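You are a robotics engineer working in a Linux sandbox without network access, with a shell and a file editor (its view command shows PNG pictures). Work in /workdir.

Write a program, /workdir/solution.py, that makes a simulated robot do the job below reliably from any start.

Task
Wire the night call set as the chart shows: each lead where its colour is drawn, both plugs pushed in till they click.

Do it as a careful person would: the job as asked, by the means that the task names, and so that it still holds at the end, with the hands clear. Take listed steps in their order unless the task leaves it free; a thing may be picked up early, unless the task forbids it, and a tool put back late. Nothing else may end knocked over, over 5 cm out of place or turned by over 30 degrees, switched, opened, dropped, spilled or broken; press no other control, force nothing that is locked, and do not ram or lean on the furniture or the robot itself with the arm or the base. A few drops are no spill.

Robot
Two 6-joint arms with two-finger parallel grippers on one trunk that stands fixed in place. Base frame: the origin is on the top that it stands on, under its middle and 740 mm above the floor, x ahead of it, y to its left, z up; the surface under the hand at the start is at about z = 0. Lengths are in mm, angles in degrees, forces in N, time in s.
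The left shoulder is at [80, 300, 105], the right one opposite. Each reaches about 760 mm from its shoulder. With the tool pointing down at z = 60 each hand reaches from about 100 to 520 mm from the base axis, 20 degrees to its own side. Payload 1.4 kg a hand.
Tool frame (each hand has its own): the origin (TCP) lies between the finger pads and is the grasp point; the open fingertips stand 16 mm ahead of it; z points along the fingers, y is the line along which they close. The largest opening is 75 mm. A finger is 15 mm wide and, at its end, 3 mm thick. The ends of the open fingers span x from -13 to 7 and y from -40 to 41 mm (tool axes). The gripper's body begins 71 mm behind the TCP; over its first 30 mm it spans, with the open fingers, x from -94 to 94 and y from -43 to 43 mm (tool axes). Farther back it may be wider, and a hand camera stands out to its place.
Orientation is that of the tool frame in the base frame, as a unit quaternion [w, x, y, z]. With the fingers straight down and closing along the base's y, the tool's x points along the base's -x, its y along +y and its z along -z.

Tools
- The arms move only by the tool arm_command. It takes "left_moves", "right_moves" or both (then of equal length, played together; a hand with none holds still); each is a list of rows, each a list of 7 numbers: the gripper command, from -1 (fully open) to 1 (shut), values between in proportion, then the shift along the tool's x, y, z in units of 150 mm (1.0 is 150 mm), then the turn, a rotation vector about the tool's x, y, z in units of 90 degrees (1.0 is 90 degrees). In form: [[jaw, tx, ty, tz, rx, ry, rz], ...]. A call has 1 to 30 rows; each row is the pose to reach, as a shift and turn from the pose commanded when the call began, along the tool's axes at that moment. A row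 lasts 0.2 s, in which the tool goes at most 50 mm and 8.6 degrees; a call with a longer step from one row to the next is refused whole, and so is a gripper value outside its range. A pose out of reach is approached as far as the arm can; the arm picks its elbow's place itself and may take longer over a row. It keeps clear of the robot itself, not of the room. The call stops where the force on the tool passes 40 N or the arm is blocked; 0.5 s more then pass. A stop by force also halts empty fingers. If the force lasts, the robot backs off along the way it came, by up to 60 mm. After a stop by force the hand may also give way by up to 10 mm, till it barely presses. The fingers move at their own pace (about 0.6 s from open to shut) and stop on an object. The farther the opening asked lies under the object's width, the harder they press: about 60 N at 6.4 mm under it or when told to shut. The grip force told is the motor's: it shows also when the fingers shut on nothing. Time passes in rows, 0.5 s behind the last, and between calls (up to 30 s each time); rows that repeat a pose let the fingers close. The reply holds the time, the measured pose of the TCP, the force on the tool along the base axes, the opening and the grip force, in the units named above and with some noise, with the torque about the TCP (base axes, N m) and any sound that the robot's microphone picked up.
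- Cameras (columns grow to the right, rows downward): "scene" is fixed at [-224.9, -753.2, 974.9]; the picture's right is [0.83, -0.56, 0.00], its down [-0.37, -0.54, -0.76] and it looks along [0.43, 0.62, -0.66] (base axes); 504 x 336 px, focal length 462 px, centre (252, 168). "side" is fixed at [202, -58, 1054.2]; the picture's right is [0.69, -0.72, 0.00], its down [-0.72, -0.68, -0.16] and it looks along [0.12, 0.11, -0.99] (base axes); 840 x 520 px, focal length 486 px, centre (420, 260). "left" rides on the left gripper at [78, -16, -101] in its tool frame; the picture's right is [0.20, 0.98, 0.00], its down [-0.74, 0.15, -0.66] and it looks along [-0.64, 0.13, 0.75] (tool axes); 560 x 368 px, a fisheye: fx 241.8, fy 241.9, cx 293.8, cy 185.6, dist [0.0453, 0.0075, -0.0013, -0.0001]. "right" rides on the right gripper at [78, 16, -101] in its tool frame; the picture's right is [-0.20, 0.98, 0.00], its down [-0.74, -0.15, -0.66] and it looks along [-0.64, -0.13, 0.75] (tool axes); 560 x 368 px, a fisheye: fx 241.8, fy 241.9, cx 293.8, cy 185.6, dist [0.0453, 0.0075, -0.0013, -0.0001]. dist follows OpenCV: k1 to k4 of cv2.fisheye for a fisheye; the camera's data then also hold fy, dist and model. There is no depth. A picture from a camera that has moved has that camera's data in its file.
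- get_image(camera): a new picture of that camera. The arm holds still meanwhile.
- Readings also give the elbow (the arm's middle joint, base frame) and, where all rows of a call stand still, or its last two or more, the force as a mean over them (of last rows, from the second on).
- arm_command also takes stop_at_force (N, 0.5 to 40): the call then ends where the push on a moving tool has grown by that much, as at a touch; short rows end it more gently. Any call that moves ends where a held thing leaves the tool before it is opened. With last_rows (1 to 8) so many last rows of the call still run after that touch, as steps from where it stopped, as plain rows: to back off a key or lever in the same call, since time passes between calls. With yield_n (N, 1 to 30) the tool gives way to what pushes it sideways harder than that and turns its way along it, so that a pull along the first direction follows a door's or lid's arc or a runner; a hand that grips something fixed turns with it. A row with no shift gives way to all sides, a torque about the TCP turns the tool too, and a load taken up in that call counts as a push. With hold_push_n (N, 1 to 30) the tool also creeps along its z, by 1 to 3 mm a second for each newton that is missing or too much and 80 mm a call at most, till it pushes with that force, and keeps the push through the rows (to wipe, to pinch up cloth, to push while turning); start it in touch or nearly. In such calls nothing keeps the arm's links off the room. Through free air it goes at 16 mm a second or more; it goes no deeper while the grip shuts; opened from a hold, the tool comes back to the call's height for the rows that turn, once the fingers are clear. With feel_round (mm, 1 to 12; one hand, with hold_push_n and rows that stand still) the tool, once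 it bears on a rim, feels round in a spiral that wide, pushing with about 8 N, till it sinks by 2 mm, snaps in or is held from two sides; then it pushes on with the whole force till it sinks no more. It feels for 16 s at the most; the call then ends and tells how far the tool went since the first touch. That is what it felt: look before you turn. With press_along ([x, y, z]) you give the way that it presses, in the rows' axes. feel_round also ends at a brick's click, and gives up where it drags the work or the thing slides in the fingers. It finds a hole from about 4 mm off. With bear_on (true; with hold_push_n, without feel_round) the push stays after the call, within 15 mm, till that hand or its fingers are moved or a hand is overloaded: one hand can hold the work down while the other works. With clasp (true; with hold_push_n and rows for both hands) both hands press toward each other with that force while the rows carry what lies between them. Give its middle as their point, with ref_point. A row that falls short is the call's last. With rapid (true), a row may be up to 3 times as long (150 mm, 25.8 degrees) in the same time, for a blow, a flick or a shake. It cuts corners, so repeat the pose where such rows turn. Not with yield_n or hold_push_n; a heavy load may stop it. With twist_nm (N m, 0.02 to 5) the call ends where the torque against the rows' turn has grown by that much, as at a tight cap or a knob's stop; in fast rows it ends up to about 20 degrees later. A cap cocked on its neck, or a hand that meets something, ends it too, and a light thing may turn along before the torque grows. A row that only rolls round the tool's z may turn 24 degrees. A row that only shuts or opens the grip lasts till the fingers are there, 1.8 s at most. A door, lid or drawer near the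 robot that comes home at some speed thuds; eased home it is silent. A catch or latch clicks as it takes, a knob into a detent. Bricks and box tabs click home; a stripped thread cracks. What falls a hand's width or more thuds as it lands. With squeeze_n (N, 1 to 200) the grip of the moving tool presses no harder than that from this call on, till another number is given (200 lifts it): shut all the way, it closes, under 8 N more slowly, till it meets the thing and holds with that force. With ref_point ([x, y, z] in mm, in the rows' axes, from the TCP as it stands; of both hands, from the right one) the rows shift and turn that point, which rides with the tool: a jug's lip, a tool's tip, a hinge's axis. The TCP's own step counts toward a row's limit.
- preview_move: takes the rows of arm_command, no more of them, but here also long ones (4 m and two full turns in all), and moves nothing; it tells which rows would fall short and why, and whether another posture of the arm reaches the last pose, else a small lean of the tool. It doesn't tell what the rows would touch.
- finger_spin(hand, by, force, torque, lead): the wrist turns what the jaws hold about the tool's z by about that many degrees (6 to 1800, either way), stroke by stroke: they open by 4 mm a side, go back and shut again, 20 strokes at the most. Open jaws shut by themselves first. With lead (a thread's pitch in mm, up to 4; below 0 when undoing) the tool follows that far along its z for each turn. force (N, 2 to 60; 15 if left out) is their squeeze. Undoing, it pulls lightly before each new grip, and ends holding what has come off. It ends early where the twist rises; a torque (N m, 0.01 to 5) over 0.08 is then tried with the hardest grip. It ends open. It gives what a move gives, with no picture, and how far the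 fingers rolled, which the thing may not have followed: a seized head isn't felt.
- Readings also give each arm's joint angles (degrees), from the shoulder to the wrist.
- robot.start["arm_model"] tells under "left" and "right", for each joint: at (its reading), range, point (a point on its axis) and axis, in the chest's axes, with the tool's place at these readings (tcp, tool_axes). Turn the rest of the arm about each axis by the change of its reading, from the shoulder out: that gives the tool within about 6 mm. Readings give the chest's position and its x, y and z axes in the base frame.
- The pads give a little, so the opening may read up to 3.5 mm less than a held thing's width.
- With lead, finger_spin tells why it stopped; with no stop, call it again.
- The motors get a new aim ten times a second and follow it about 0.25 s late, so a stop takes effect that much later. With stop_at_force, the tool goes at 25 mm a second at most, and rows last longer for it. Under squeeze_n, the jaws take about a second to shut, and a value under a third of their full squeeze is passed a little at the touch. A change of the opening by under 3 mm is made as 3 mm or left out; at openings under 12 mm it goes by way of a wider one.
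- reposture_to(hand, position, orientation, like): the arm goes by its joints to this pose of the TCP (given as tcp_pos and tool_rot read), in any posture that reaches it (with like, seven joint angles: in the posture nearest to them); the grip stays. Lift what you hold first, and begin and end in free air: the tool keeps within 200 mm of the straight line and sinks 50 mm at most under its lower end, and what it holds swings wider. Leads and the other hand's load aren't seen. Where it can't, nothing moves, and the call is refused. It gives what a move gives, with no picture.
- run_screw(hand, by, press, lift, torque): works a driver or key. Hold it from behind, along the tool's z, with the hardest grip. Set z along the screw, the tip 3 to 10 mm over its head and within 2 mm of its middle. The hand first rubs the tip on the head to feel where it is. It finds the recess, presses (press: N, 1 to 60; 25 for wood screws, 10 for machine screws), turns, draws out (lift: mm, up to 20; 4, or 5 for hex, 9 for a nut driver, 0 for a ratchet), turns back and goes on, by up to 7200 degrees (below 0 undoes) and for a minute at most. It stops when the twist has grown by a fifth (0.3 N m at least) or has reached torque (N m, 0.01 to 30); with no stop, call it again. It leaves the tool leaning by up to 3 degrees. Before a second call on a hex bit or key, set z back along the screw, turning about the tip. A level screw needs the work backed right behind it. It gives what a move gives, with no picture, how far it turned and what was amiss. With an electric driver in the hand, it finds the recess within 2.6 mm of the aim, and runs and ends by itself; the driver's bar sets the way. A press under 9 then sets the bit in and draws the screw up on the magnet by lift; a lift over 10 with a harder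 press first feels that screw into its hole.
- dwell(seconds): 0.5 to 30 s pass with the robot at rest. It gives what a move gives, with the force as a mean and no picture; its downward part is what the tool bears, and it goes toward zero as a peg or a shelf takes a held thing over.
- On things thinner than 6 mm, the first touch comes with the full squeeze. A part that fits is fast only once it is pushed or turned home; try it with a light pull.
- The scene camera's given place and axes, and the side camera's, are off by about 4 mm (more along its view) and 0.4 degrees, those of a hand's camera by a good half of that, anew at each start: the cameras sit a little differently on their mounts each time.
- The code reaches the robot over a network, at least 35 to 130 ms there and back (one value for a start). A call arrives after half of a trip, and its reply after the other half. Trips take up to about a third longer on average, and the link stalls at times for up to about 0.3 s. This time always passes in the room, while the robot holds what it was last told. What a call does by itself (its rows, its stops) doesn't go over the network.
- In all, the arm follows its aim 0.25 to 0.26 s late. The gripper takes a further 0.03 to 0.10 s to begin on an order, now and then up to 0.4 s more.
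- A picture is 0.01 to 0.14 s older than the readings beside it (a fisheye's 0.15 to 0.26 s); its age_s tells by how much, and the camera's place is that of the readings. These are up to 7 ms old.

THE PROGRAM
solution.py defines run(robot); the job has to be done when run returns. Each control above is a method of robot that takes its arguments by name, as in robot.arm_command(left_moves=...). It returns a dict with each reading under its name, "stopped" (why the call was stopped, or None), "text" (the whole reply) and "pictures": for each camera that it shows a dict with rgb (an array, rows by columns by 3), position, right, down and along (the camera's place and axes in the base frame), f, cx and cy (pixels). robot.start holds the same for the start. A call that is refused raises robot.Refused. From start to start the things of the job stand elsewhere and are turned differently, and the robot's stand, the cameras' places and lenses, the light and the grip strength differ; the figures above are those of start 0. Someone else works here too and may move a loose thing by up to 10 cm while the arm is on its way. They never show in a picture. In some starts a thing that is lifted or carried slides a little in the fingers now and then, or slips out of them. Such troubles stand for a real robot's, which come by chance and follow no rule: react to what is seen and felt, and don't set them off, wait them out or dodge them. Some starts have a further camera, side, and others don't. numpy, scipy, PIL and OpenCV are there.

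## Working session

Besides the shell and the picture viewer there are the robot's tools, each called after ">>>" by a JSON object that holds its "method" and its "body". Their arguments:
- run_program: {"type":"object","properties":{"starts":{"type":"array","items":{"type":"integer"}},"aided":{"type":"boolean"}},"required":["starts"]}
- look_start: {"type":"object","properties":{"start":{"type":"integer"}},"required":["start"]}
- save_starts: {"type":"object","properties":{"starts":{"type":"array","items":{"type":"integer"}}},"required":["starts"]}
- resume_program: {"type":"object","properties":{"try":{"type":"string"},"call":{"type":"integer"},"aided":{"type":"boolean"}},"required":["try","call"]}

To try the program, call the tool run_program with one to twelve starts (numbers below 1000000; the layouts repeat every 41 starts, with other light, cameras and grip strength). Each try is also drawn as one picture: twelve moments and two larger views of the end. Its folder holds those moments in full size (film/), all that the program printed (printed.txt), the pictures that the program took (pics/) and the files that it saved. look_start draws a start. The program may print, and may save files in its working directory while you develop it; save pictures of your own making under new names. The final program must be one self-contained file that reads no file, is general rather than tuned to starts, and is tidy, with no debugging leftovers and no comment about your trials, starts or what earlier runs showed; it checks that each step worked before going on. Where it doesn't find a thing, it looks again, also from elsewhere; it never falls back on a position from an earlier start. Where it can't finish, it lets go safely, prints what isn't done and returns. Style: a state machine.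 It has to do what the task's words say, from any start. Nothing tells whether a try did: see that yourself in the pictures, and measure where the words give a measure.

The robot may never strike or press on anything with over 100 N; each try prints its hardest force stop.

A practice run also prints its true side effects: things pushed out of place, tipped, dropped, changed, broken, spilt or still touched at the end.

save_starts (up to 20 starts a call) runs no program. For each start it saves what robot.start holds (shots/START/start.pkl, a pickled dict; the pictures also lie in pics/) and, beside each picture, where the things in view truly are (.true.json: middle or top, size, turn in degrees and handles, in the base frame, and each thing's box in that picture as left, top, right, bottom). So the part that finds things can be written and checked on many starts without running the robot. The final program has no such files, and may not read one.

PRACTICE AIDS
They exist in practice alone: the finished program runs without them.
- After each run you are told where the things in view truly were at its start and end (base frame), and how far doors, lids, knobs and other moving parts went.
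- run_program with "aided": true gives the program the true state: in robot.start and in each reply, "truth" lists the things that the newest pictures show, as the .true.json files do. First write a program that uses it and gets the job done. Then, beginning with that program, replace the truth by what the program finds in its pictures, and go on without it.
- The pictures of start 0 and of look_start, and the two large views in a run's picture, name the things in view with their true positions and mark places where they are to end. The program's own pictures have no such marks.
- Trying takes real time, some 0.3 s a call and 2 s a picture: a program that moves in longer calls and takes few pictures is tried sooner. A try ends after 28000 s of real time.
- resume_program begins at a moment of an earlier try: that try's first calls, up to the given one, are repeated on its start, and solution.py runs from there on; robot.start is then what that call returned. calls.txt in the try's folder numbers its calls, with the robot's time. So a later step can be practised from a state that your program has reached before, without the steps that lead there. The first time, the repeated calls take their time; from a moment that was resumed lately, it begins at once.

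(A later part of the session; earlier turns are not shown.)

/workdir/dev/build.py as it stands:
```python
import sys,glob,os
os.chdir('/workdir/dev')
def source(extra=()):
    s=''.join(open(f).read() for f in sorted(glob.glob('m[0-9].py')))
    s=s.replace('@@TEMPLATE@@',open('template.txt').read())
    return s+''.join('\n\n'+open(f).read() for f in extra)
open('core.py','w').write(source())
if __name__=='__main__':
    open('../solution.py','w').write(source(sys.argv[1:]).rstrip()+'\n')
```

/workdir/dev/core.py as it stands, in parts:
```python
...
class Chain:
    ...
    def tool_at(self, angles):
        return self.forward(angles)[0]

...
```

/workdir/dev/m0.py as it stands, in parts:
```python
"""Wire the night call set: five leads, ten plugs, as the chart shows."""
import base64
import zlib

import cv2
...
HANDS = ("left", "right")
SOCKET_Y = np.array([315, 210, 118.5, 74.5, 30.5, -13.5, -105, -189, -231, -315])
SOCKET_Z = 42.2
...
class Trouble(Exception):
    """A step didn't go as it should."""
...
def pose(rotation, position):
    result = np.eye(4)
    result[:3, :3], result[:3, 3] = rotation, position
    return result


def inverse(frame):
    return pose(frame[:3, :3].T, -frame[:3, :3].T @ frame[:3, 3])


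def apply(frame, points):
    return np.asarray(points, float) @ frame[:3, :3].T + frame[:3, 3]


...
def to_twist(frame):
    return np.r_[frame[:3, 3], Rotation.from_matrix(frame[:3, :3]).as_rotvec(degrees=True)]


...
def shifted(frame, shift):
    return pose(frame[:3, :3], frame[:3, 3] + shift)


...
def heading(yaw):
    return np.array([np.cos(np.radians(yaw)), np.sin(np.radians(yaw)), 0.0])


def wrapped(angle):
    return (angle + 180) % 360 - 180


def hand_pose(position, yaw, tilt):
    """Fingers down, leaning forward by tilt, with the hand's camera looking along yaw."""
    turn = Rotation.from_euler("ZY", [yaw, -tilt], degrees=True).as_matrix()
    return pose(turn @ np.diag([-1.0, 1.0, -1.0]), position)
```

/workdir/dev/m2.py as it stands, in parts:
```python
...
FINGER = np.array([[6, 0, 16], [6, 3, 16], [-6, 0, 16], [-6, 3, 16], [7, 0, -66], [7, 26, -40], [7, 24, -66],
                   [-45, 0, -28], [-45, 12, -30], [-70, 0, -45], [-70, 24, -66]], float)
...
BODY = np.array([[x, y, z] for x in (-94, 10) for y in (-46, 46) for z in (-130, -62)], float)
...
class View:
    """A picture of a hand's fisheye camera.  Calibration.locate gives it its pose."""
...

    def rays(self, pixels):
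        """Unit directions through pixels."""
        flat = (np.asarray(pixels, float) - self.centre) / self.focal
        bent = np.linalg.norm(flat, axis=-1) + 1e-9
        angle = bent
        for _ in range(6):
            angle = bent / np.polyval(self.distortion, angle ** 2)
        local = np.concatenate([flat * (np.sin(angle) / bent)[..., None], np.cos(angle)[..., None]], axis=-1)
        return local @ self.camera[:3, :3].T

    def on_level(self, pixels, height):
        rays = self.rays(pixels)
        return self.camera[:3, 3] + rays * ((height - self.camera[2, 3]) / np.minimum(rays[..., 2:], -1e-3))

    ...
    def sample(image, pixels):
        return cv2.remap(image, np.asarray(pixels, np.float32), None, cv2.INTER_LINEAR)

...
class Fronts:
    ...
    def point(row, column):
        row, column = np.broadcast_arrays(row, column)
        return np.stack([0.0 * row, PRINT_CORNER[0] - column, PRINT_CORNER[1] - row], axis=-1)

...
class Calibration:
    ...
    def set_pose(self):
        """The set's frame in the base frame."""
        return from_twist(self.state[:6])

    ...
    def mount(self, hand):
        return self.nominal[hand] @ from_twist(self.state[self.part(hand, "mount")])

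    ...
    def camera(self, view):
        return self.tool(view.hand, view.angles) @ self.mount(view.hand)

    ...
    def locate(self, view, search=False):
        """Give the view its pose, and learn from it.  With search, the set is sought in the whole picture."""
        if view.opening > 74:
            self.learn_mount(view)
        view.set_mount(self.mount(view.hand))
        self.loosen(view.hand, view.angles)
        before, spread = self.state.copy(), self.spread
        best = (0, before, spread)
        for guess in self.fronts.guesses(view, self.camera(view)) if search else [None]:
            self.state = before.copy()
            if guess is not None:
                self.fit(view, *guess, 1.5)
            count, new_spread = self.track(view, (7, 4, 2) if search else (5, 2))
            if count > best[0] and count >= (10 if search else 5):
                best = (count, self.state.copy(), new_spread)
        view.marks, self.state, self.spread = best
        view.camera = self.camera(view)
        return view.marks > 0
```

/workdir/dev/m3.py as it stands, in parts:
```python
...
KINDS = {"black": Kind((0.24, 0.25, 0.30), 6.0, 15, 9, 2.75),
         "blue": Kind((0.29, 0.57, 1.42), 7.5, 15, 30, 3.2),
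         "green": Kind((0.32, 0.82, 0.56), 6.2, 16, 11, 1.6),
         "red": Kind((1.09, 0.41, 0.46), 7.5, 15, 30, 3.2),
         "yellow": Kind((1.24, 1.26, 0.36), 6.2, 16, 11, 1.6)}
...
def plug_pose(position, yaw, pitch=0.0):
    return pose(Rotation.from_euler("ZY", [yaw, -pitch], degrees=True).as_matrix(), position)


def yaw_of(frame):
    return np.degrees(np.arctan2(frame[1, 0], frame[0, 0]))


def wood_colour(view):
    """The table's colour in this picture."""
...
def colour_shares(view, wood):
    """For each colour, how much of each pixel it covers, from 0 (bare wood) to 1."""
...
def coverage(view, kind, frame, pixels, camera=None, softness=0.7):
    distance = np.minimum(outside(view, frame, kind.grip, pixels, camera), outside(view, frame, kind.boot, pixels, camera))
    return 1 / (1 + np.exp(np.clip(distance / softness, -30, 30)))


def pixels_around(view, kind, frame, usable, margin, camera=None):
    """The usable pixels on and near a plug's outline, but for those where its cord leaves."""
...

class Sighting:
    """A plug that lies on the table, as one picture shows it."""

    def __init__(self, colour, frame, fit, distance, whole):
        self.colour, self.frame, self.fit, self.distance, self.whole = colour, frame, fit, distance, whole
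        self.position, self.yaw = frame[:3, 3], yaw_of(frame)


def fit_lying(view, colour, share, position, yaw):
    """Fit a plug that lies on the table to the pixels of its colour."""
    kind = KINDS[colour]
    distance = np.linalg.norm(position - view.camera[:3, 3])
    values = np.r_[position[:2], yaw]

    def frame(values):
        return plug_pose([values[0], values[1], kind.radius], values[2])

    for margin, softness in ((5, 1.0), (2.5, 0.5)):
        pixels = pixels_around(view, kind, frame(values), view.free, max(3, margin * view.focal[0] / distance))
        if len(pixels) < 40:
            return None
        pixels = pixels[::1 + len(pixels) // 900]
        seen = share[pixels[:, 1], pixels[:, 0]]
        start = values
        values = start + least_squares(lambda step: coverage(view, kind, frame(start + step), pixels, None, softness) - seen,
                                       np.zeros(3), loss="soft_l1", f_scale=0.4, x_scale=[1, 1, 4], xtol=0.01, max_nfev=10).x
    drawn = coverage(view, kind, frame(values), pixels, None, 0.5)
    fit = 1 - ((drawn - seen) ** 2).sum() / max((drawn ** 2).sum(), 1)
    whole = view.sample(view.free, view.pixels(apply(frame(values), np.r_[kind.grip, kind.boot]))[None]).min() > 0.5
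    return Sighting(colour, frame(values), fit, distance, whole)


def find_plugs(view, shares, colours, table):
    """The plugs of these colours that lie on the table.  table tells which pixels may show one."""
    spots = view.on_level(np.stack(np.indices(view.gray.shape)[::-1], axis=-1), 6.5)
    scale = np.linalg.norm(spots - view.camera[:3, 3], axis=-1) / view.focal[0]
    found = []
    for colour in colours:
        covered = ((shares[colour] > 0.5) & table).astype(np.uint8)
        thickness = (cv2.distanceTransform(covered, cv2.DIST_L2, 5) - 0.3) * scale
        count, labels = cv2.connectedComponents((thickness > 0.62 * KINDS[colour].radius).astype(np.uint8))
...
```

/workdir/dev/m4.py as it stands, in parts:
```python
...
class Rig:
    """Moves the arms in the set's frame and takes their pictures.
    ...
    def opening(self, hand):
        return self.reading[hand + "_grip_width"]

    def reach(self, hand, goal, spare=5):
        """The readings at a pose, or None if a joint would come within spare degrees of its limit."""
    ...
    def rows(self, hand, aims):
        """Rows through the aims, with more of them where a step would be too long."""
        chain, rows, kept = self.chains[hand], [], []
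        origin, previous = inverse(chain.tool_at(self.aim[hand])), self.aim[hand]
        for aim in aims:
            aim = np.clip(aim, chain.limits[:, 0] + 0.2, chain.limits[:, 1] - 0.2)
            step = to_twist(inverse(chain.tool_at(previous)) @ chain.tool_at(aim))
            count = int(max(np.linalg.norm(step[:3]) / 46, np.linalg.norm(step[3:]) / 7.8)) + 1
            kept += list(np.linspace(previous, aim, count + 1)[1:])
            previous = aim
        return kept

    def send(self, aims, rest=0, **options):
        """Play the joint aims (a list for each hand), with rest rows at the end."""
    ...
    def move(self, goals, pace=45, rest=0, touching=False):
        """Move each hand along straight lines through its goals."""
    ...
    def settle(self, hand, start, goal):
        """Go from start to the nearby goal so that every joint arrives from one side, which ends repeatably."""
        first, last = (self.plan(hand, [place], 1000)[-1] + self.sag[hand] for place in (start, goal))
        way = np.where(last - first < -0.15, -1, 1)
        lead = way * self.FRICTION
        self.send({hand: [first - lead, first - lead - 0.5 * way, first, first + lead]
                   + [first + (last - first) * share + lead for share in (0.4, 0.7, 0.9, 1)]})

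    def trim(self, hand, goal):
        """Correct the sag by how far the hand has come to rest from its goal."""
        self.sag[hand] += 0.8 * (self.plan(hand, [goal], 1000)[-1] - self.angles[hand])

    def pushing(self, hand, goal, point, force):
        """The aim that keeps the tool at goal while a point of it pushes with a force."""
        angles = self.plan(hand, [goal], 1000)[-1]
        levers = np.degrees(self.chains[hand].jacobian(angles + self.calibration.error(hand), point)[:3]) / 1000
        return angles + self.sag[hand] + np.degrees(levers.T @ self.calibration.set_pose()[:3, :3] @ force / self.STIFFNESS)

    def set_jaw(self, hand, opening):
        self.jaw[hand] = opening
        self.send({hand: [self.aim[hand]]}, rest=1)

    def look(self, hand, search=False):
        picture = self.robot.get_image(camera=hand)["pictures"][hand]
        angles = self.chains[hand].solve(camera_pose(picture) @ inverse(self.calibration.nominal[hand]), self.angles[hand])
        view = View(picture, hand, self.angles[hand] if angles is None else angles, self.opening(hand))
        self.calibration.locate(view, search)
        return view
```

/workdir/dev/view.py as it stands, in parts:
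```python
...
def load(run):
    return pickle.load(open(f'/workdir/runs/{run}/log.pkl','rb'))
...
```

```bash
cd /workdir/dev; python3 - <<'EOF'
s=open('m3.py').read()
i=s.index('class Sighting:')
s=s[:i]+'''class Sighting:
    """A plug that lies on the table, as one picture shows it."""

    def __init__(self, colour, frame, fit, cord, distance, whole):
        self.colour, self.frame, self.fit, self.cord, self.distance, self.whole = colour, frame, fit, cord, distance, whole
        self.position, self.yaw = frame[:3, 3], yaw_of(frame)
        self.merit = fit + 0.2 * cord - distance / 2000


def cord_behind(view, kind, frame, share):
    """How plainly a cord leaves the plug's rear end, from 0 to 1."""
    turns, lengths = np.radians(np.arange(-40, 41, 4))[:, None], np.arange(3, 19, 2.0)
    points = np.stack(np.broadcast_arrays(-kind.half - 8 - lengths * np.cos(turns), lengths * np.sin(turns), -1.0), axis=-1)
    return min(1.0, 1.5 * view.sample(share, view.pixels(apply(frame, points))).mean(axis=1).max())


def fit_lying(view, colour, share, position, yaw):
    """Fit a plug that lies on the table to the pixels of its colour."""
    kind = KINDS[colour]
    distance = np.linalg.norm(position - view.camera[:3, 3])
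    values = np.r_[position[:2], yaw]

    def frame(values):
        return plug_pose([values[0], values[1], kind.radius], values[2])

    for margin, softness in ((5, 1.0), (2.5, 0.5)):
        pixels = pixels_around(view, kind, frame(values), view.free, max(3, margin * view.focal[0] / distance))
        if len(pixels) < 40:
            return None
        pixels = pixels[::1 + len(pixels) // 900]
        seen = share[pixels[:, 1], pixels[:, 0]]
        start = values
        values = start + least_squares(lambda step: coverage(view, kind, frame(start + step), pixels, None, softness) - seen,
                                       np.zeros(3), loss="soft_l1", f_scale=0.4, x_scale=[1, 1, 4], xtol=0.01, max_nfev=10).x
    drawn = coverage(view, kind, frame(values), pixels, None, 0.5)
    fit = 1 - ((drawn - seen) ** 2).sum() / max((drawn ** 2).sum(), 1)
    whole = view.sample(view.free, view.pixels(apply(frame(values), np.r_[kind.grip, kind.boot]))[None]).mean() > 0.93
    return Sighting(colour, frame(values), fit, cord_behind(view, kind, frame(values), share), distance, whole)


def distinct(sightings):
    """The best sighting of each plug, the best of all first."""
    kept = []
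    for sighting in sorted(sightings, key=lambda sighting: -sighting.merit):
        if not any(other.colour == sighting.colour and np.linalg.norm(other.position - sighting.position) < 14 for other in kept):
            kept.append(sighting)
    return kept


class Tabletop:
    """What one picture shows of the table."""

    def __init__(self, view):
        self.view = view
        self.shares = colour_shares(view, wood_colour(view))

    def plugs(self, colours, near=None, within=None):
        """The plugs of these colours that lie on the table, or on it within some distance of a point."""
        view, found = self.view, []
        spots = view.on_level(np.stack(np.indices(view.gray.shape)[::-1], axis=-1), 6.5)
        distances = np.linalg.norm(spots - view.camera[:3, 3], axis=-1)
        table = (view.free > 0) & (spots[..., 0] < -8) & (distances < 420)
        if near is not None:
            table &= np.linalg.norm(spots - near, axis=-1) < within
        for colour in colours:
            covered = ((self.shares[colour] > 0.5) & table).astype(np.uint8)
            thickness = (cv2.distanceTransform(covered, cv2.DIST_L2, 5) - 0.3) * distances / view.focal[0]
            count, labels = cv2.connectedComponents((thickness > 0.62 * KINDS[colour].radius).astype(np.uint8))
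            for label in range(1, count):
                core = spots[labels == label]
                if len(core) < 4 or thickness[labels == label].max() > 14:
                    continue
                middle = core.mean(axis=0)
                axis = np.linalg.svd((core - middle)[:, :2], full_matrices=False)[2][0]
                yaw = np.degrees(np.arctan2(axis[1], axis[0]))
                fits = [fit_lying(view, colour, self.shares[colour], middle + 1.5 * heading(turn), turn) for turn in (yaw, yaw + 180)]
                found += [fit for fit in fits if fit and fit.fit > 0.65 and fit.whole]
        return distinct(found)

    def cords(self, points, colours):
        """How much of a lead of these colours is seen at each point, and how far off it is seen (infinite if hidden)."""
        pixels = self.view.pixels(points.reshape(-1, points.shape[-2], 3))
        seen = self.view.sample(np.max([self.shares[colour] for colour in colours], axis=0), pixels)
        distance = np.linalg.norm(points - self.view.camera[:3, 3], axis=-1)
        visible = self.view.sample(self.view.free, pixels).reshape(distance.shape) > 0.9
        return np.clip(2.5 * seen.reshape(distance.shape) - 0.75, 0, 1), np.where(visible, distance, np.inf)


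def cords_at(tabletops, points, colours):
    """How much of a lead of these colours lies at each point, by the picture that shows it from nearest."""
    amounts, distances = np.array([tabletop.cords(points, colours) for tabletop in tabletops]).swapaxes(0, 1)
    nearest = np.take_along_axis(amounts, distances.argmin(axis=0)[None], axis=0)[0]
    return np.where(np.isfinite(distances.min(axis=0)), nearest, 0.1)


'''
open('m3.py','w').write(s)
s=open('m4.py').read()
s=s.replace('''    def look(self, hand, search=False):
''','''    def look(self, hand, search=False, learn=True):
        """A picture with its pose.  Without learn it leaves the calibration alone, as for an arm that is bent by a push."""
''').replace('''        self.calibration.locate(view, search)
        return view
''','''        (self.calibration if learn else copy.deepcopy(self.calibration)).locate(view, search)
        return view
''').replace('''        chain, rows, kept = self.chains[hand], [], []
        origin, previous = inverse(chain.tool_at(self.aim[hand])), self.aim[hand]
''','''        chain, kept, previous = self.chains[hand], [], self.aim[hand]
''')
open('m4.py','w').write(s)
s=open('m0.py').read().replace('import base64\n','import base64\nimport copy\n'); open('m0.py','w').write(s)
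s=open('m2.py').read().replace('''    def rays(self, pixels):''','''    def tool(self):
        return self.camera @ inverse(self.mount)

    def rays(self, pixels):''').replace('''        view.camera = self.camera(view)
''','''        view.camera, view.mount = self.camera(view), self.mount(view.hand)
''');  open('m2.py','w').write(s)
EOF
cat > m5.py <<'EOF'
# ---------------------------------------------------------------------------------------------------- planning

TILT = 34
CORNER = np.array([6.0, 0, 16])
CAMERA_CASE = np.array([[x, y, z] for x in (62, 96) for y in (-34, 0, 34) for z in (-118, -84)], float)


def grid(xs, ys, zs):
    return np.stack(np.meshgrid(xs, ys, zs, indexing="ij"), axis=-1).reshape(-1, 3).astype(float)


def fingers_at(point, yaw, tilt=TILT):
    """The hand's pose that has the lowest corner of its fingers at a point."""
    tool = hand_pose(point, yaw, tilt)
    return shifted(tool, -tool[:3, :3] @ CORNER)


def grip_of(plug, height=0.0):
    """The hand's pose for gripping a plug that lies on the table, with the fingers' ends at a height."""
    return fingers_at([*apply(plug, [-6, 0, 0])[:2], height], yaw_of(plug))


def usual_hold(kind):
    """A plug's pose in the hand that has gripped it as planned."""
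    plug = plug_pose([0, 0, kind.radius], 0)
    return inverse(grip_of(plug)) @ plug


def facing(socket, kind, held, offset):
    """The hand's pose that has the held plug's tip at an offset from a socket's mouth."""
    return plug_pose(np.add([-kind.tip, SOCKET_Y[socket], SOCKET_Z], offset), 0) @ inverse(held)


def raised(tool, height):
    return shifted(tool, [0, 0, max(0, height - tool[2, 3])])


def hand_fits(tool, opening, filled):
    """Whether the hand can come down to this pose past the units and the plugs in the filled sockets."""
    share = np.linspace(0, 1, 9)[:, None, None, None]
    finger = (FINGER[:, None] * share + FINGER[None] * (1 - share)).reshape(-1, 3) + [0, opening / 2, 0]
    x, y, z = apply(tool, np.r_[finger, finger * [1, -1, 1], BODY, CAMERA_CASE]).T
    top = np.select([x > 6, x > -3, x > -14], [120, 85, 17], -10) * (np.abs(y) < 375)
    for socket in filled:
        top = np.maximum(top, 53 * ((x > -52) & (np.abs(y - SOCKET_Y[socket]) < 11)))
    return not np.any((top > 0) & (z < top))


def in_the_way(tabletops, plug):
    """The area (square mm) of other leads where the fingers have to go to grip a plug."""
    kind = KINDS[plug.colour]
    side = grid(np.arange(-14, 8), np.arange(0, kind.radius + 9), [4 - kind.radius])
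    points = apply(plug.frame, np.r_[side, side * [1, -1, 1]])
    return cords_at(tabletops, points, [colour for colour in KINDS if colour != plug.colour]).sum()


class Errand:
    """One plug's way: which hand takes it, and the socket that it goes to or else the pose to lay it down in."""

    def __init__(self, plug, hand, socket=None, spot=None):
        self.plug, self.hand, self.socket, self.spot = plug, hand, socket, spot
        self.kind = KINDS[plug.colour]


class Planner:
    """Chooses what to do next with the plugs that lie on the table."""

    def __init__(self, rig, wiring, filled, tabletops, plugs):
        self.rig, self.wiring, self.filled, self.tabletops, self.plugs = rig, wiring, filled, tabletops, plugs

    def sockets(self, colour, filled):
        return [socket for socket, wanted in enumerate(self.wiring) if wanted == colour and (socket in self.filled) == filled]

    def can_grip(self, hand, frame):
        tool = grip_of(frame)
        return hand_fits(tool, 30, self.filled) and all(self.rig.reach(hand, raised(tool, z), 10) is not None for z in (0, 90))

    def can_plug(self, hand, colour, socket):
        kind = KINDS[colour]
        return self.rig.reach(hand, facing(socket, kind, usual_hold(kind), [kind.pin, 0, 0]), 30) is not None

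    def shuts_in(self, socket, plug):
        """Whether a plug in this socket would keep the hand from one of the other plugs."""
        return any(hand_fits(grip_of(other.frame), 30, self.filled) and not hand_fits(grip_of(other.frame), 30, [socket])
                   for other in self.plugs if other is not plug)

    def free_spot(self, plug, hand, next_hands):
        """A clear place where this hand can lay the plug down and one of the next hands can take it up."""
        others = [colour for colour in KINDS if colour != plug.colour]
        places = grid(np.arange(-260, -89, 12), np.arange(-400, 401, 12), [KINDS[plug.colour].radius])
        for socket in self.sockets(plug.colour, True):
            places = places[np.linalg.norm(places - [-40, SOCKET_Y[socket], 0], axis=1) < 320]
        around = grid(np.arange(-36, 40, 3), np.arange(-24, 25, 3), [-3])
        costs = cords_at(self.tabletops, places[:, None] + around, others) @ np.exp(-(around[:, :2] ** 2).sum(axis=1) / 30 ** 2)
        costs += np.linalg.norm(places - plug.position, axis=1) / 100
        costs += np.abs(self.rig.calibration.set_pose()[1, 3] + places[:, 1]) / 50 * (hand not in next_hands)
        for other in self.plugs:
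            costs += 50 * (np.linalg.norm(places - other.position, axis=1) < 35)
        for place in places[np.argsort(costs)[:300]]:
            spot = plug_pose(place, 0)
            if self.can_grip(hand, spot) and any(self.can_grip(other, spot) for other in next_hands):
                return spot
        return None

    def errands(self):
        """Each possible errand with its cost; the spot of one that ends on the table is still to be found."""
        for plug in self.plugs:
            cost = min(in_the_way(self.tabletops, plug), 60) - 8 * len(self.sockets(plug.colour, True))
            cost += ["yellow", "black", "blue", "red", "green"].index(plug.colour)
            for hand in HANDS:
                if self.can_grip(hand, plug.frame):
                    for socket in self.sockets(plug.colour, False):
                        way = abs(plug.position[1] - SOCKET_Y[socket]) / 1000
                        if self.can_plug(hand, plug.colour, socket):
                            yield cost + way + 30 * self.shuts_in(socket, plug), plug, hand, socket, True
                        else:
                            yield cost + way + 2, plug, hand, socket, False

    def choose(self):
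        for _, plug, hand, socket, direct in sorted(self.errands(), key=lambda errand: errand[0]):
            if direct:
                return Errand(plug, hand, socket)
            spot = self.free_spot(plug, hand, [other for other in HANDS if self.can_plug(other, plug.colour, socket)])
            if spot is not None:
                return Errand(plug, hand, spot=spot)
        return None


EOF
cat > m6.py <<'EOF'
# ---------------------------------------------------------------------------------------------------- the job

class Job:
    """The state machine.  Each state is a method that does one step, checks it and returns the next state."""
    PECKS = [(0, 0), (0, 0), (0, 2.5), (0, -2.5), (2.5, 0), (-2.5, 0), (0, 5), (0, -5)]

    def __init__(self, robot):
        self.rig = Rig(robot)
        self.wiring = ["black", "blue", "blue", "black", "green", "red", "red", "green", "yellow", "yellow"]
        self.filled = set()
        self.tabletops, self.plugs = [], []
        self.errand = self.held = None
        self.pecks = self.troubles = self.rounds = 0

    def run(self, state=None):
        state = state or self.find_set
        while state:
            try:
                state = state()
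            except Trouble as trouble:
                print("trouble in %s: %s" % (state.__name__, trouble))
                self.troubles += 1
                state = self.recover if self.troubles < 6 else None

    def open_colours(self):
        return sorted({colour for socket, colour in enumerate(self.wiring) if socket not in self.filled})

    def lookout(self, y):
        """A pose from which the hand's camera sees the table around y."""
        return hand_pose([265 - self.rig.calibration.set_pose()[0, 3], y, 150], 0, -3)

    def parked(self, hand):
        return self.lookout((370 if hand == "left" else -370) - self.rig.calibration.set_pose()[1, 3])

    def way_to(self, hand, goal, height=95):
        """Up, across and down to a goal."""
        return [raised(self.rig.tool(hand), height), raised(goal, height), goal]

    def tip(self, tool):
        """Where the held plug's tip is from its socket's mouth."""
        return apply(tool @ self.held, [self.errand.kind.tip, 0, 0]) - [0, SOCKET_Y[self.errand.socket], SOCKET_Z]

    def facing(self, depth):
        return facing(self.errand.socket, self.errand.kind, self.held, [depth, *self.PECKS[self.pecks]])

    def find_set(self):
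        rig = self.rig
        views = [View(rig.robot.start["pictures"][hand], hand, rig.angles[hand], rig.opening(hand)) for hand in HANDS]
        if not any([rig.calibration.locate(view, True) for view in views]):
            raise Trouble("the set isn't seen")
        return self.survey

    def survey(self):
        rig, self.tabletops = self.rig, []
        stops = [(290, -95), (95, -290)]
        if self.errand and self.errand.hand == "left":
            stops.reverse()
        rig.jaw = {hand: 75.0 if self.errand is None else 24.0 for hand in HANDS}
        for stop in stops:
            rig.move({hand: self.way_to(hand, self.lookout(y)) for hand, y in zip(HANDS, stop)}, rest=1)
            self.tabletops += [Tabletop(rig.look(hand, search=self.errand is None)) for hand in HANDS]
        seen = distinct([plug for tabletop in self.tabletops for plug in tabletop.plugs(self.open_colours())])
        self.plugs = []
        for colour in self.open_colours():
            missing = sum(wanted == colour and socket not in self.filled for socket, wanted in enumerate(self.wiring))
            self.plugs += [plug for plug in seen if plug.colour == colour][:missing]
        return self.choose

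    def choose(self):
        self.rounds += 1
        if len(self.filled) == len(self.wiring) or self.rounds > 20:
            return None
        errand = Planner(self.rig, self.wiring, self.filled, self.tabletops, self.plugs).choose()
        if errand is None:
            raise Trouble("no plug can be reached")
        self.errand = errand
        return self.approach

    def approach(self):
        rig, errand = self.rig, self.errand
        hand, other = errand.hand, HANDS[errand.hand == "left"]
        rig.jaw[hand] = 2 * errand.kind.radius + 12
        for _ in range(3):
            rig.move({hand: self.way_to(hand, grip_of(errand.plug.frame, 52)), other: [self.parked(other)]}, rest=1)
            tabletop = Tabletop(rig.look(hand))
            seen = tabletop.plugs([errand.plug.colour], errand.plug.position, 45)
            if not seen:
                raise Trouble("the plug isn't where it was")
            before, errand.plug = errand.plug, min(seen, key=lambda plug: np.linalg.norm(plug.position - errand.plug.position))
            self.blocked = in_the_way([tabletop], errand.plug)
            if np.linalg.norm(errand.plug.position - before.position) < 12 and abs(wrapped(errand.plug.yaw - before.yaw)) < 20:
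                return self.grip
        raise Trouble("the plug isn't seen plainly")

    def grip(self):
        rig, errand, hand = self.rig, self.errand, self.errand.hand
        rig.move({hand: [grip_of(errand.plug.frame, 14)]}, pace=20)
        rig.move({hand: [grip_of(errand.plug.frame, -0.5)]}, pace=6, touching=True)
        rig.look(hand)
        rig.set_jaw(hand, 0)
        if abs(rig.opening(hand) - (2 * errand.kind.radius - 1.7)) > 1.5:
            raise Trouble("the fingers have shut on %.1f mm" % rig.opening(hand))
        held = inverse(rig.look(hand).tool()) @ errand.plug.frame
        pitch = np.degrees(np.arctan2(held[2, 0], held[0, 0]))
        self.held = pose(Rotation.from_euler("YX", [-pitch, 180], degrees=True).as_matrix(), held[:3, 3] * [1, 0, 1])
        self.pecks = 0
        return self.carry if errand.spot is None else self.lay_down

    def carry(self):
        rig, hand = self.rig, self.errand.hand
        rig.move({hand: self.way_to(hand, raised(self.facing(-22), 80), 80)[:-1] + [self.facing(-14)]}, pace=28, rest=1)
        rig.look(hand)
        return self.align

    def align(self):
        rig, hand = self.rig, self.errand.hand
        for _ in range(4):
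            goal = self.facing(-4)
            rig.settle(hand, self.facing(-12), goal)
            view = rig.look(hand)
            if np.linalg.norm((self.tip(view.tool()) - self.tip(goal))[1:]) < 0.9:
                break
            rig.trim(hand, goal)
        return self.push

    def lean(self, depth, force, lead=0, rows=3):
        rig, hand = self.rig, self.errand.hand
        aim = rig.pushing(hand, self.facing(depth), apply(self.held, [self.errand.kind.tip, 0, 0]), [force, 0, 0]) + lead
        rig.send({hand: np.linspace(rig.aim[hand], aim, rows + 1)[1:]})

    def push(self):
        rig, hand = self.rig, self.errand.hand
        lead = rig.aim[hand] - rig.angles[hand] - rig.sag[hand]
        rig.clicked = False
        self.lean(-1, 1, lead)
        self.lean(0, 7, lead, 5)
        if self.tip(rig.look(hand, learn=False).tool())[0] < 0.3 and not rig.clicked:
            self.lean(-3, 0)
            self.pecks += 1
            if self.pecks == len(self.PECKS):
                self.pecks = 0
                rig.move({hand: [self.facing(-14)]}, pace=10, touching=True)
                raise Trouble("the plug doesn't find its socket")
            return self.align
        force, depth = 7, 0
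        while not rig.clicked and force < 23:
            before, depth = depth, self.tip(rig.tool(hand))[0] - 0.17 * force
            force += 0 if depth - before > 4 else 2
            self.lean(min(depth + 2, self.errand.kind.pin), force, rows=2)
        self.lean(self.tip(rig.tool(hand))[0] - 0.17 * force, 0)
        if not rig.clicked:
            raise Trouble("the plug doesn't click")
        self.filled.add(self.errand.socket)
        return self.release

    def release(self):
        rig, hand = self.rig, self.errand.hand
        rig.set_jaw(hand, 2 * self.errand.kind.radius + 12)
        self.held = None
        rig.move({hand: [shifted(rig.tool(hand), [-8, 0, 35])]}, pace=15, touching=True)
        rig.look(hand)
        return self.survey

    def lay_down(self):
        rig, hand = self.rig, self.errand.hand
        goal = self.errand.spot @ inverse(self.held)
        rig.move({hand: self.way_to(hand, shifted(goal, [0, 0, 12]), 70)}, pace=28)
        rig.move({hand: [goal]}, pace=6, touching=True)
        return self.release

    def recover(self):
        rig = self.rig
        if self.errand:
            rig.set_jaw(self.errand.hand, 26)
            self.held = None
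        return self.survey


def run(robot):
    Job(robot).run()
EOF
cat > dbg.py <<'EOF'
import pickle, time, os, traceback
np.set_printoptions(precision=1, suppress=True, linewidth=220)
class Spy:
    def __init__(s, robot):
        s.robot, s.start, s.Refused, s.log = robot, robot.start, robot.Refused, [('start', {}, robot.start, {})]
        s.job = None; s.state = ''; s.first = 0
    def __getattr__(s, name):
        if name.startswith('__'): raise AttributeError(name)
        def call(**kw):
            r = getattr(s.robot, name)(**kw); s.log.append((name, kw, r, dict(state=s.state, n=s.first+len(s.log)))); return r
        return call
def truth(r, colour):
    return [(t['centre'], t['yaw']+90, t['tilt']-90) for t in r.get('truth', []) if t['name'] == colour + ' plug']
def snapshot(job):
    rig = {k: v for k, v in job.rig.__dict__.items() if k not in ('robot', 'chains', 'calibration')}
    cal = {k: v for k, v in job.rig.calibration.__dict__.items() if k in ('state', 'spread', 'last_angles')}
    return copy.deepcopy(dict(rig=rig, cal=cal, filled=job.filled, wiring=job.wiring, hand=job.errand and job.errand.hand))
def trace(job, spy):
    rig = job.rig; spy.snaps = {}
    def wrap(name):
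        f = getattr(job, name)
        def g():
            spy.state = name; n = spy.first + len(spy.log) - 1; t = time.process_time()
            if name == 'survey': spy.snaps[n] = snapshot(job)
            try: return f()
            finally:
                e = job.errand; txt = ''
                if name == 'survey': txt = ' '.join('%s(%d,%d,%d f%.2f)' % (p.colour[:3], *p.position[:2], p.yaw, p.fit) for p in job.plugs) + ' marks ' + str([t_.view.marks for t_ in job.tabletops])
                if name == 'choose' and e: txt = '%s %s(%d,%d,%d) way %.0f -> %s' % (e.hand, e.plug.colour, *e.plug.position[:2], e.plug.yaw, in_the_way(job.tabletops, e.plug), e.socket if e.spot is None else e.spot[:2,3])
                if name == 'approach': txt = '%s yaw %.1f fit %.2f cord %.2f way %.0f' % (e.plug.position[:2], e.plug.yaw, e.plug.fit, e.plug.cord, getattr(job,'blocked',-1))
                if name == 'grip' and job.held is not None: txt = 'held %s w %.1f corner z %.1f' % (to_twist(inverse(usual_hold(e.kind)) @ job.held), rig.opening(e.hand), apply(rig.tool(e.hand), CORNER)[2])
                print('#%d t%.0f cpu%.1f %s: %s' % (n, rig.reading['clock'], time.process_time()-t, name, txt))
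        g.__name__ = name
        setattr(job, name, g)
    for name, f in list(Job.__dict__.items()):
        if callable(f) and name in STATES: wrap(name)
    look0, lean0 = rig.look, job.lean
    def look(hand, **kw):
        v = look0(hand, **kw); e = job.errand
        spy.log[-1][3].update(hand=hand, camera=v.camera, mount=v.mount, opening=v.opening, angles=v.angles, marks=v.marks, held=job.held, colour=e and e.plug.colour, socket=e and e.socket, plug=e and e.plug.frame, set=rig.calibration.set_pose())
        if spy.state in ('carry', 'align', 'push') and job.held is not None and e.socket is not None:
            print('     look %s marks %d tip %s turn %s' % (spy.state, v.marks, job.tip(v.tool()), to_twist(v.tool() @ job.held)[3:]), [t for t in truth(spy.log[-1][2], e.plug.colour) if t[0][2] > 20])
        return v
    def lean(depth, force, *a, **kw):
        try: lean0(depth, force, *a, **kw)
        finally: print('     lean %.1f %.0f -> tip %s pitch %.1f F %s %s' % (depth, force, job.tip(rig.tool(job.errand.hand)), to_twist(rig.tool(job.errand.hand) @ job.held)[4], rig.reading[job.errand.hand+'_ft_force'], 'CLICK' if rig.clicked else ''))
    rig.look, job.lean = look, lean
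STATES = 'find_set read_chart survey search choose approach grip lift comb tow carry align push release lay_down recover check finish give_up'.split()
def run(robot):
    spy = Spy(robot); snap = None
    if 'RESUME' in globals():
        L = pickle.load(open('/workdir/runs/%s/log.pkl' % RESUME[0], 'rb')); spy.start = L['log'][0][2]; snap = L['snaps'][RESUME[1]]; spy.first = RESUME[1]; spy.log = [L['log'][0]]
    job = Job(spy); trace(job, spy)
    if snap:
        job.rig.__dict__.update(snap['rig']); job.rig.calibration.__dict__.update(snap['cal']); job.filled, job.wiring = snap['filled'], snap['wiring']
        if snap['hand']: job.errand = Errand(Sighting('red', np.eye(4), 0, 0, 0, 0), snap['hand'])
    try: job.run(job.survey if snap else None)
    except Exception: traceback.print_exc()
    finally:
        print('FILLED', sorted(job.filled), 'troubles', job.troubles, 'rounds', job.rounds)
        pickle.dump(dict(log=spy.log, snaps=spy.snaps), open('log.pkl', 'wb'))
EOF
python3 build.py dbg.py; cat > t12.py <<'EOF'
import build; from core import *; import pickle,time
np.set_printoptions(precision=2, suppress=True, linewidth=220)
k=KINDS['yellow']; held=usual_hold(k); print(held)
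pitch = np.degrees(np.arctan2(held[2, 0], held[0, 0]))
print(pose(Rotation.from_euler("YX", [-pitch, 180], degrees=True).as_matrix(), held[:3, 3] * [1, 0, 1]))
for c,k in KINDS.items(): print(c,[hand_fits(facing(9,k,usual_hold(k),[k.pin+d,0,0]),26,[]) for d in (0,2,4,6)])
EOF
python3 t12.py
```

```text
[[-0.83  0.   -0.56 -2.44]
 [ 0.    1.    0.    0.  ]
 [ 0.56  0.   -0.83 14.22]
 [ 0.    0.    0.    1.  ]]
[[-0.83 -0.    0.56 -2.44]
 [ 0.   -1.   -0.    0.  ]
 [ 0.56 -0.    0.83 14.22]
 [ 0.    0.    0.    1.  ]]
black [True, False, False, False]
blue [False, False, False, False]
green [True, False, False, False]
red [False, False, False, False]
yellow [True, False, False, False]
```

```bash
cd /workdir/dev; sed -i 's/Rotation.from_euler("YX", \[-pitch, 180\], degrees=True)/Rotation.from_euler("y", -pitch, degrees=True)/' m6.py; python3 build.py dbg.py; python3 -c "import ast;ast.parse(open('../solution.py').read())"
```

```text
(no output)
```

>>> {"method": "run_program", "body": {"starts": [0], "aided": true}}

```text
start 0: the program crashed; ended at 286 s after 233 calls; force stops 2, the hardest at 42 N; side effects: none; picture: runs/010_start0/film.png
truly, at the start (base frame, mm): black lead middle [285.0, -25.0, 2.0]; black plug middle [380.0, 11.0, 6.0], turned -68.0 degrees; black plug middle [406.0, -52.0, 6.0], turned -68.0 degrees; blue lead middle [197.0, -76.0, 3.0]; blue plug middle [325.0, -81.0, 8.0], turned -108.0 degrees; blue plug middle [304.0, -146.0, 8.0], turned -108.0 degrees; red lead middle [243.0, 119.0, 3.0]; red plug middle [348.0, 191.0, 8.0], turned -71.0 degrees; red plug middle [370.0, 126.0, 8.0], turned -71.0 degrees; green lead middle [196.0, 273.0, 2.0]; green plug middle [303.0, 326.0, 6.0], turned -80.0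 degrees; green plug middle [315.0, 259.0, 6.0], turned -80.0 degrees; yellow lead middle [287.0, -212.0, 2.0]; yellow plug middle [401.0, -171.0, 6.0], turned -87.0 degrees; yellow plug middle [404.0, -239.0, 6.0], turned -87.0 degrees
truly, at the end (base frame, mm): black lead middle [397.0, 188.0, 27.0]; black plug middle [460.0, 74.0, 41.0], turned -89.0 degrees; black plug middle [459.0, 314.0, 42.0], turned -88.0 degrees; blue lead middle [332.0, 106.0, 15.0]; blue plug middle [457.0, 118.0, 42.0], turned -91.0 degrees; blue plug middle [440.0, 132.0, 8.0], turned -64.0 degrees; red lead middle [236.0, 148.0, 3.0]; red plug middle [349.0, 194.0, 8.0], turned -86.0 degrees; red plug middle [368.0, 131.0, 8.0], turned -86.0 degrees; green lead middle [200.0, 274.0, 2.0]; green plug middle [303.0, 326.0, 6.0], turned -80.0 degrees; green plug middle [323.0, 263.0, 6.0], turned -80.0 degrees; yellow lead middle [335.0, -236.0, 13.0]; yellow plug middle [462.0, -231.0, 42.0], turned -90.0 degrees; yellow plug middle [430.0, -251.0, 6.0], turned -76.0 degrees
7.0, 109.0, 46.0], -1.0, 1)]
     look align marks 27 tip [-9.6 -9.7 -0.6] turn [-1.3  1.2 -1.1] [([457.0, 118.0, 41.0], -1.0, 2), ([427.0, 109.0, 46.0], -1.0, 1)]
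     look align marks 27 tip [ -9.5 -10.   -0.4] turn [-1.4  0.7 -1.3] [([457.0, 118.0, 41.0], -1.0, 2), ([427.0, 109.0, 46.0], -1.0, 2)]
     look align marks 27 tip [ -9.5 -10.1  -0.7] turn [-1.2  0.8 -1.4] [([457.0, 118.0, 41.0], -1.0, 2), ([427.0, 109.0, 46.0], -1.0, 2)]
#183 t230 cpu0.4 align: 
     lean -1.0 1 -> tip [-14.5 -16.8  -1. ] pitch 2.7 F [-1.3, 1.5, 1.6] 
#191 t231 cpu0.0 push: 
trouble in push: stopped in row 3 (left hand): the force on the tool passed its limit at 42 N (the readings are from after the stop); the commanded pose is now the measured one
#192 t232 cpu0.0 recover: 
#193 t238 cpu1.0 survey: blu(-50,102,53 f0.92) blu(-48,122,-2 f0.86) gre(-178,328,9 f0.99) gre(-166,260,10 f0.99) red(-141,195,5 f0.98) red(-119,135,-1 f0.98) marks [7, 9, 0, 14]
#199 t238 cpu0.1 choose: left blue(-48,122,-2) way 0 -> 2
#199 t245 cpu0.4 approach: [-47.2 120.6] yaw 3.6 fit 0.84 cord 1.00 way 108
#203 t251 cpu0.1 grip: 
trouble in grip: the fingers have shut on 0.0 mm
#207 t252 cpu0.0 recover: 
#208 t258 cpu1.0 survey: blu(-42,120,15 f0.98) gre(-174,327,10 f0.99) gre(-163,260,9 f0.99) red(-137,193,3 f0.99) red(-117,131,4 f0.98) marks [8, 9, 13, 16]
#214 t258 cpu0.1 choose: left blue(-42,120,15) way 0 -> 2
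#214 t263 cpu0.2 approach: [-41.7 119.5] yaw 17.6 fit 0.97 cord 1.00 way 0
#216 t269 cpu0.1 grip: 
trouble in grip: the fingers have shut on 0.0 mm
#220 t270 cpu0.0 recover: 
#221 t277 cpu1.1 survey: blu(-41,126,37 f0.97) gre(-174,327,9 f0.99) gre(-162,259,9 f0.99) red(-135,193,4 f0.99) red(-117,131,4 f0.98) yel(-67,-248,-34 f0.80) marks [16, 10, 13, 16]
#227 t277 cpu0.1 choose: left green(-162,259,9) way 0 -> 4
#227 t281 cpu0.2 approach: [-161.9  259.3] yaw 9.1 fit 0.98 cord 1.00 way 0
#229 t286 cpu0.1 grip: 
trouble in grip: the fingers have shut on 0.0 mm
FILLED [0, 3, 8] troubles 6 rounds 9
Traceback (most recent call last):
  File "solution.py", line 1160, in run
    pickle.dump(dict(log=spy.log, snaps=spy.snaps), open('log.pkl', 'wb'))
    ~~~~~~~~~~~^^^^^^^^^^^^^^^^^^^^^^^^^^^^^^^^^^^^^^^^^^^^^^^^^^^^^^^^^^^
AttributeError: Can't get local object 'trace.<locals>.look'
```

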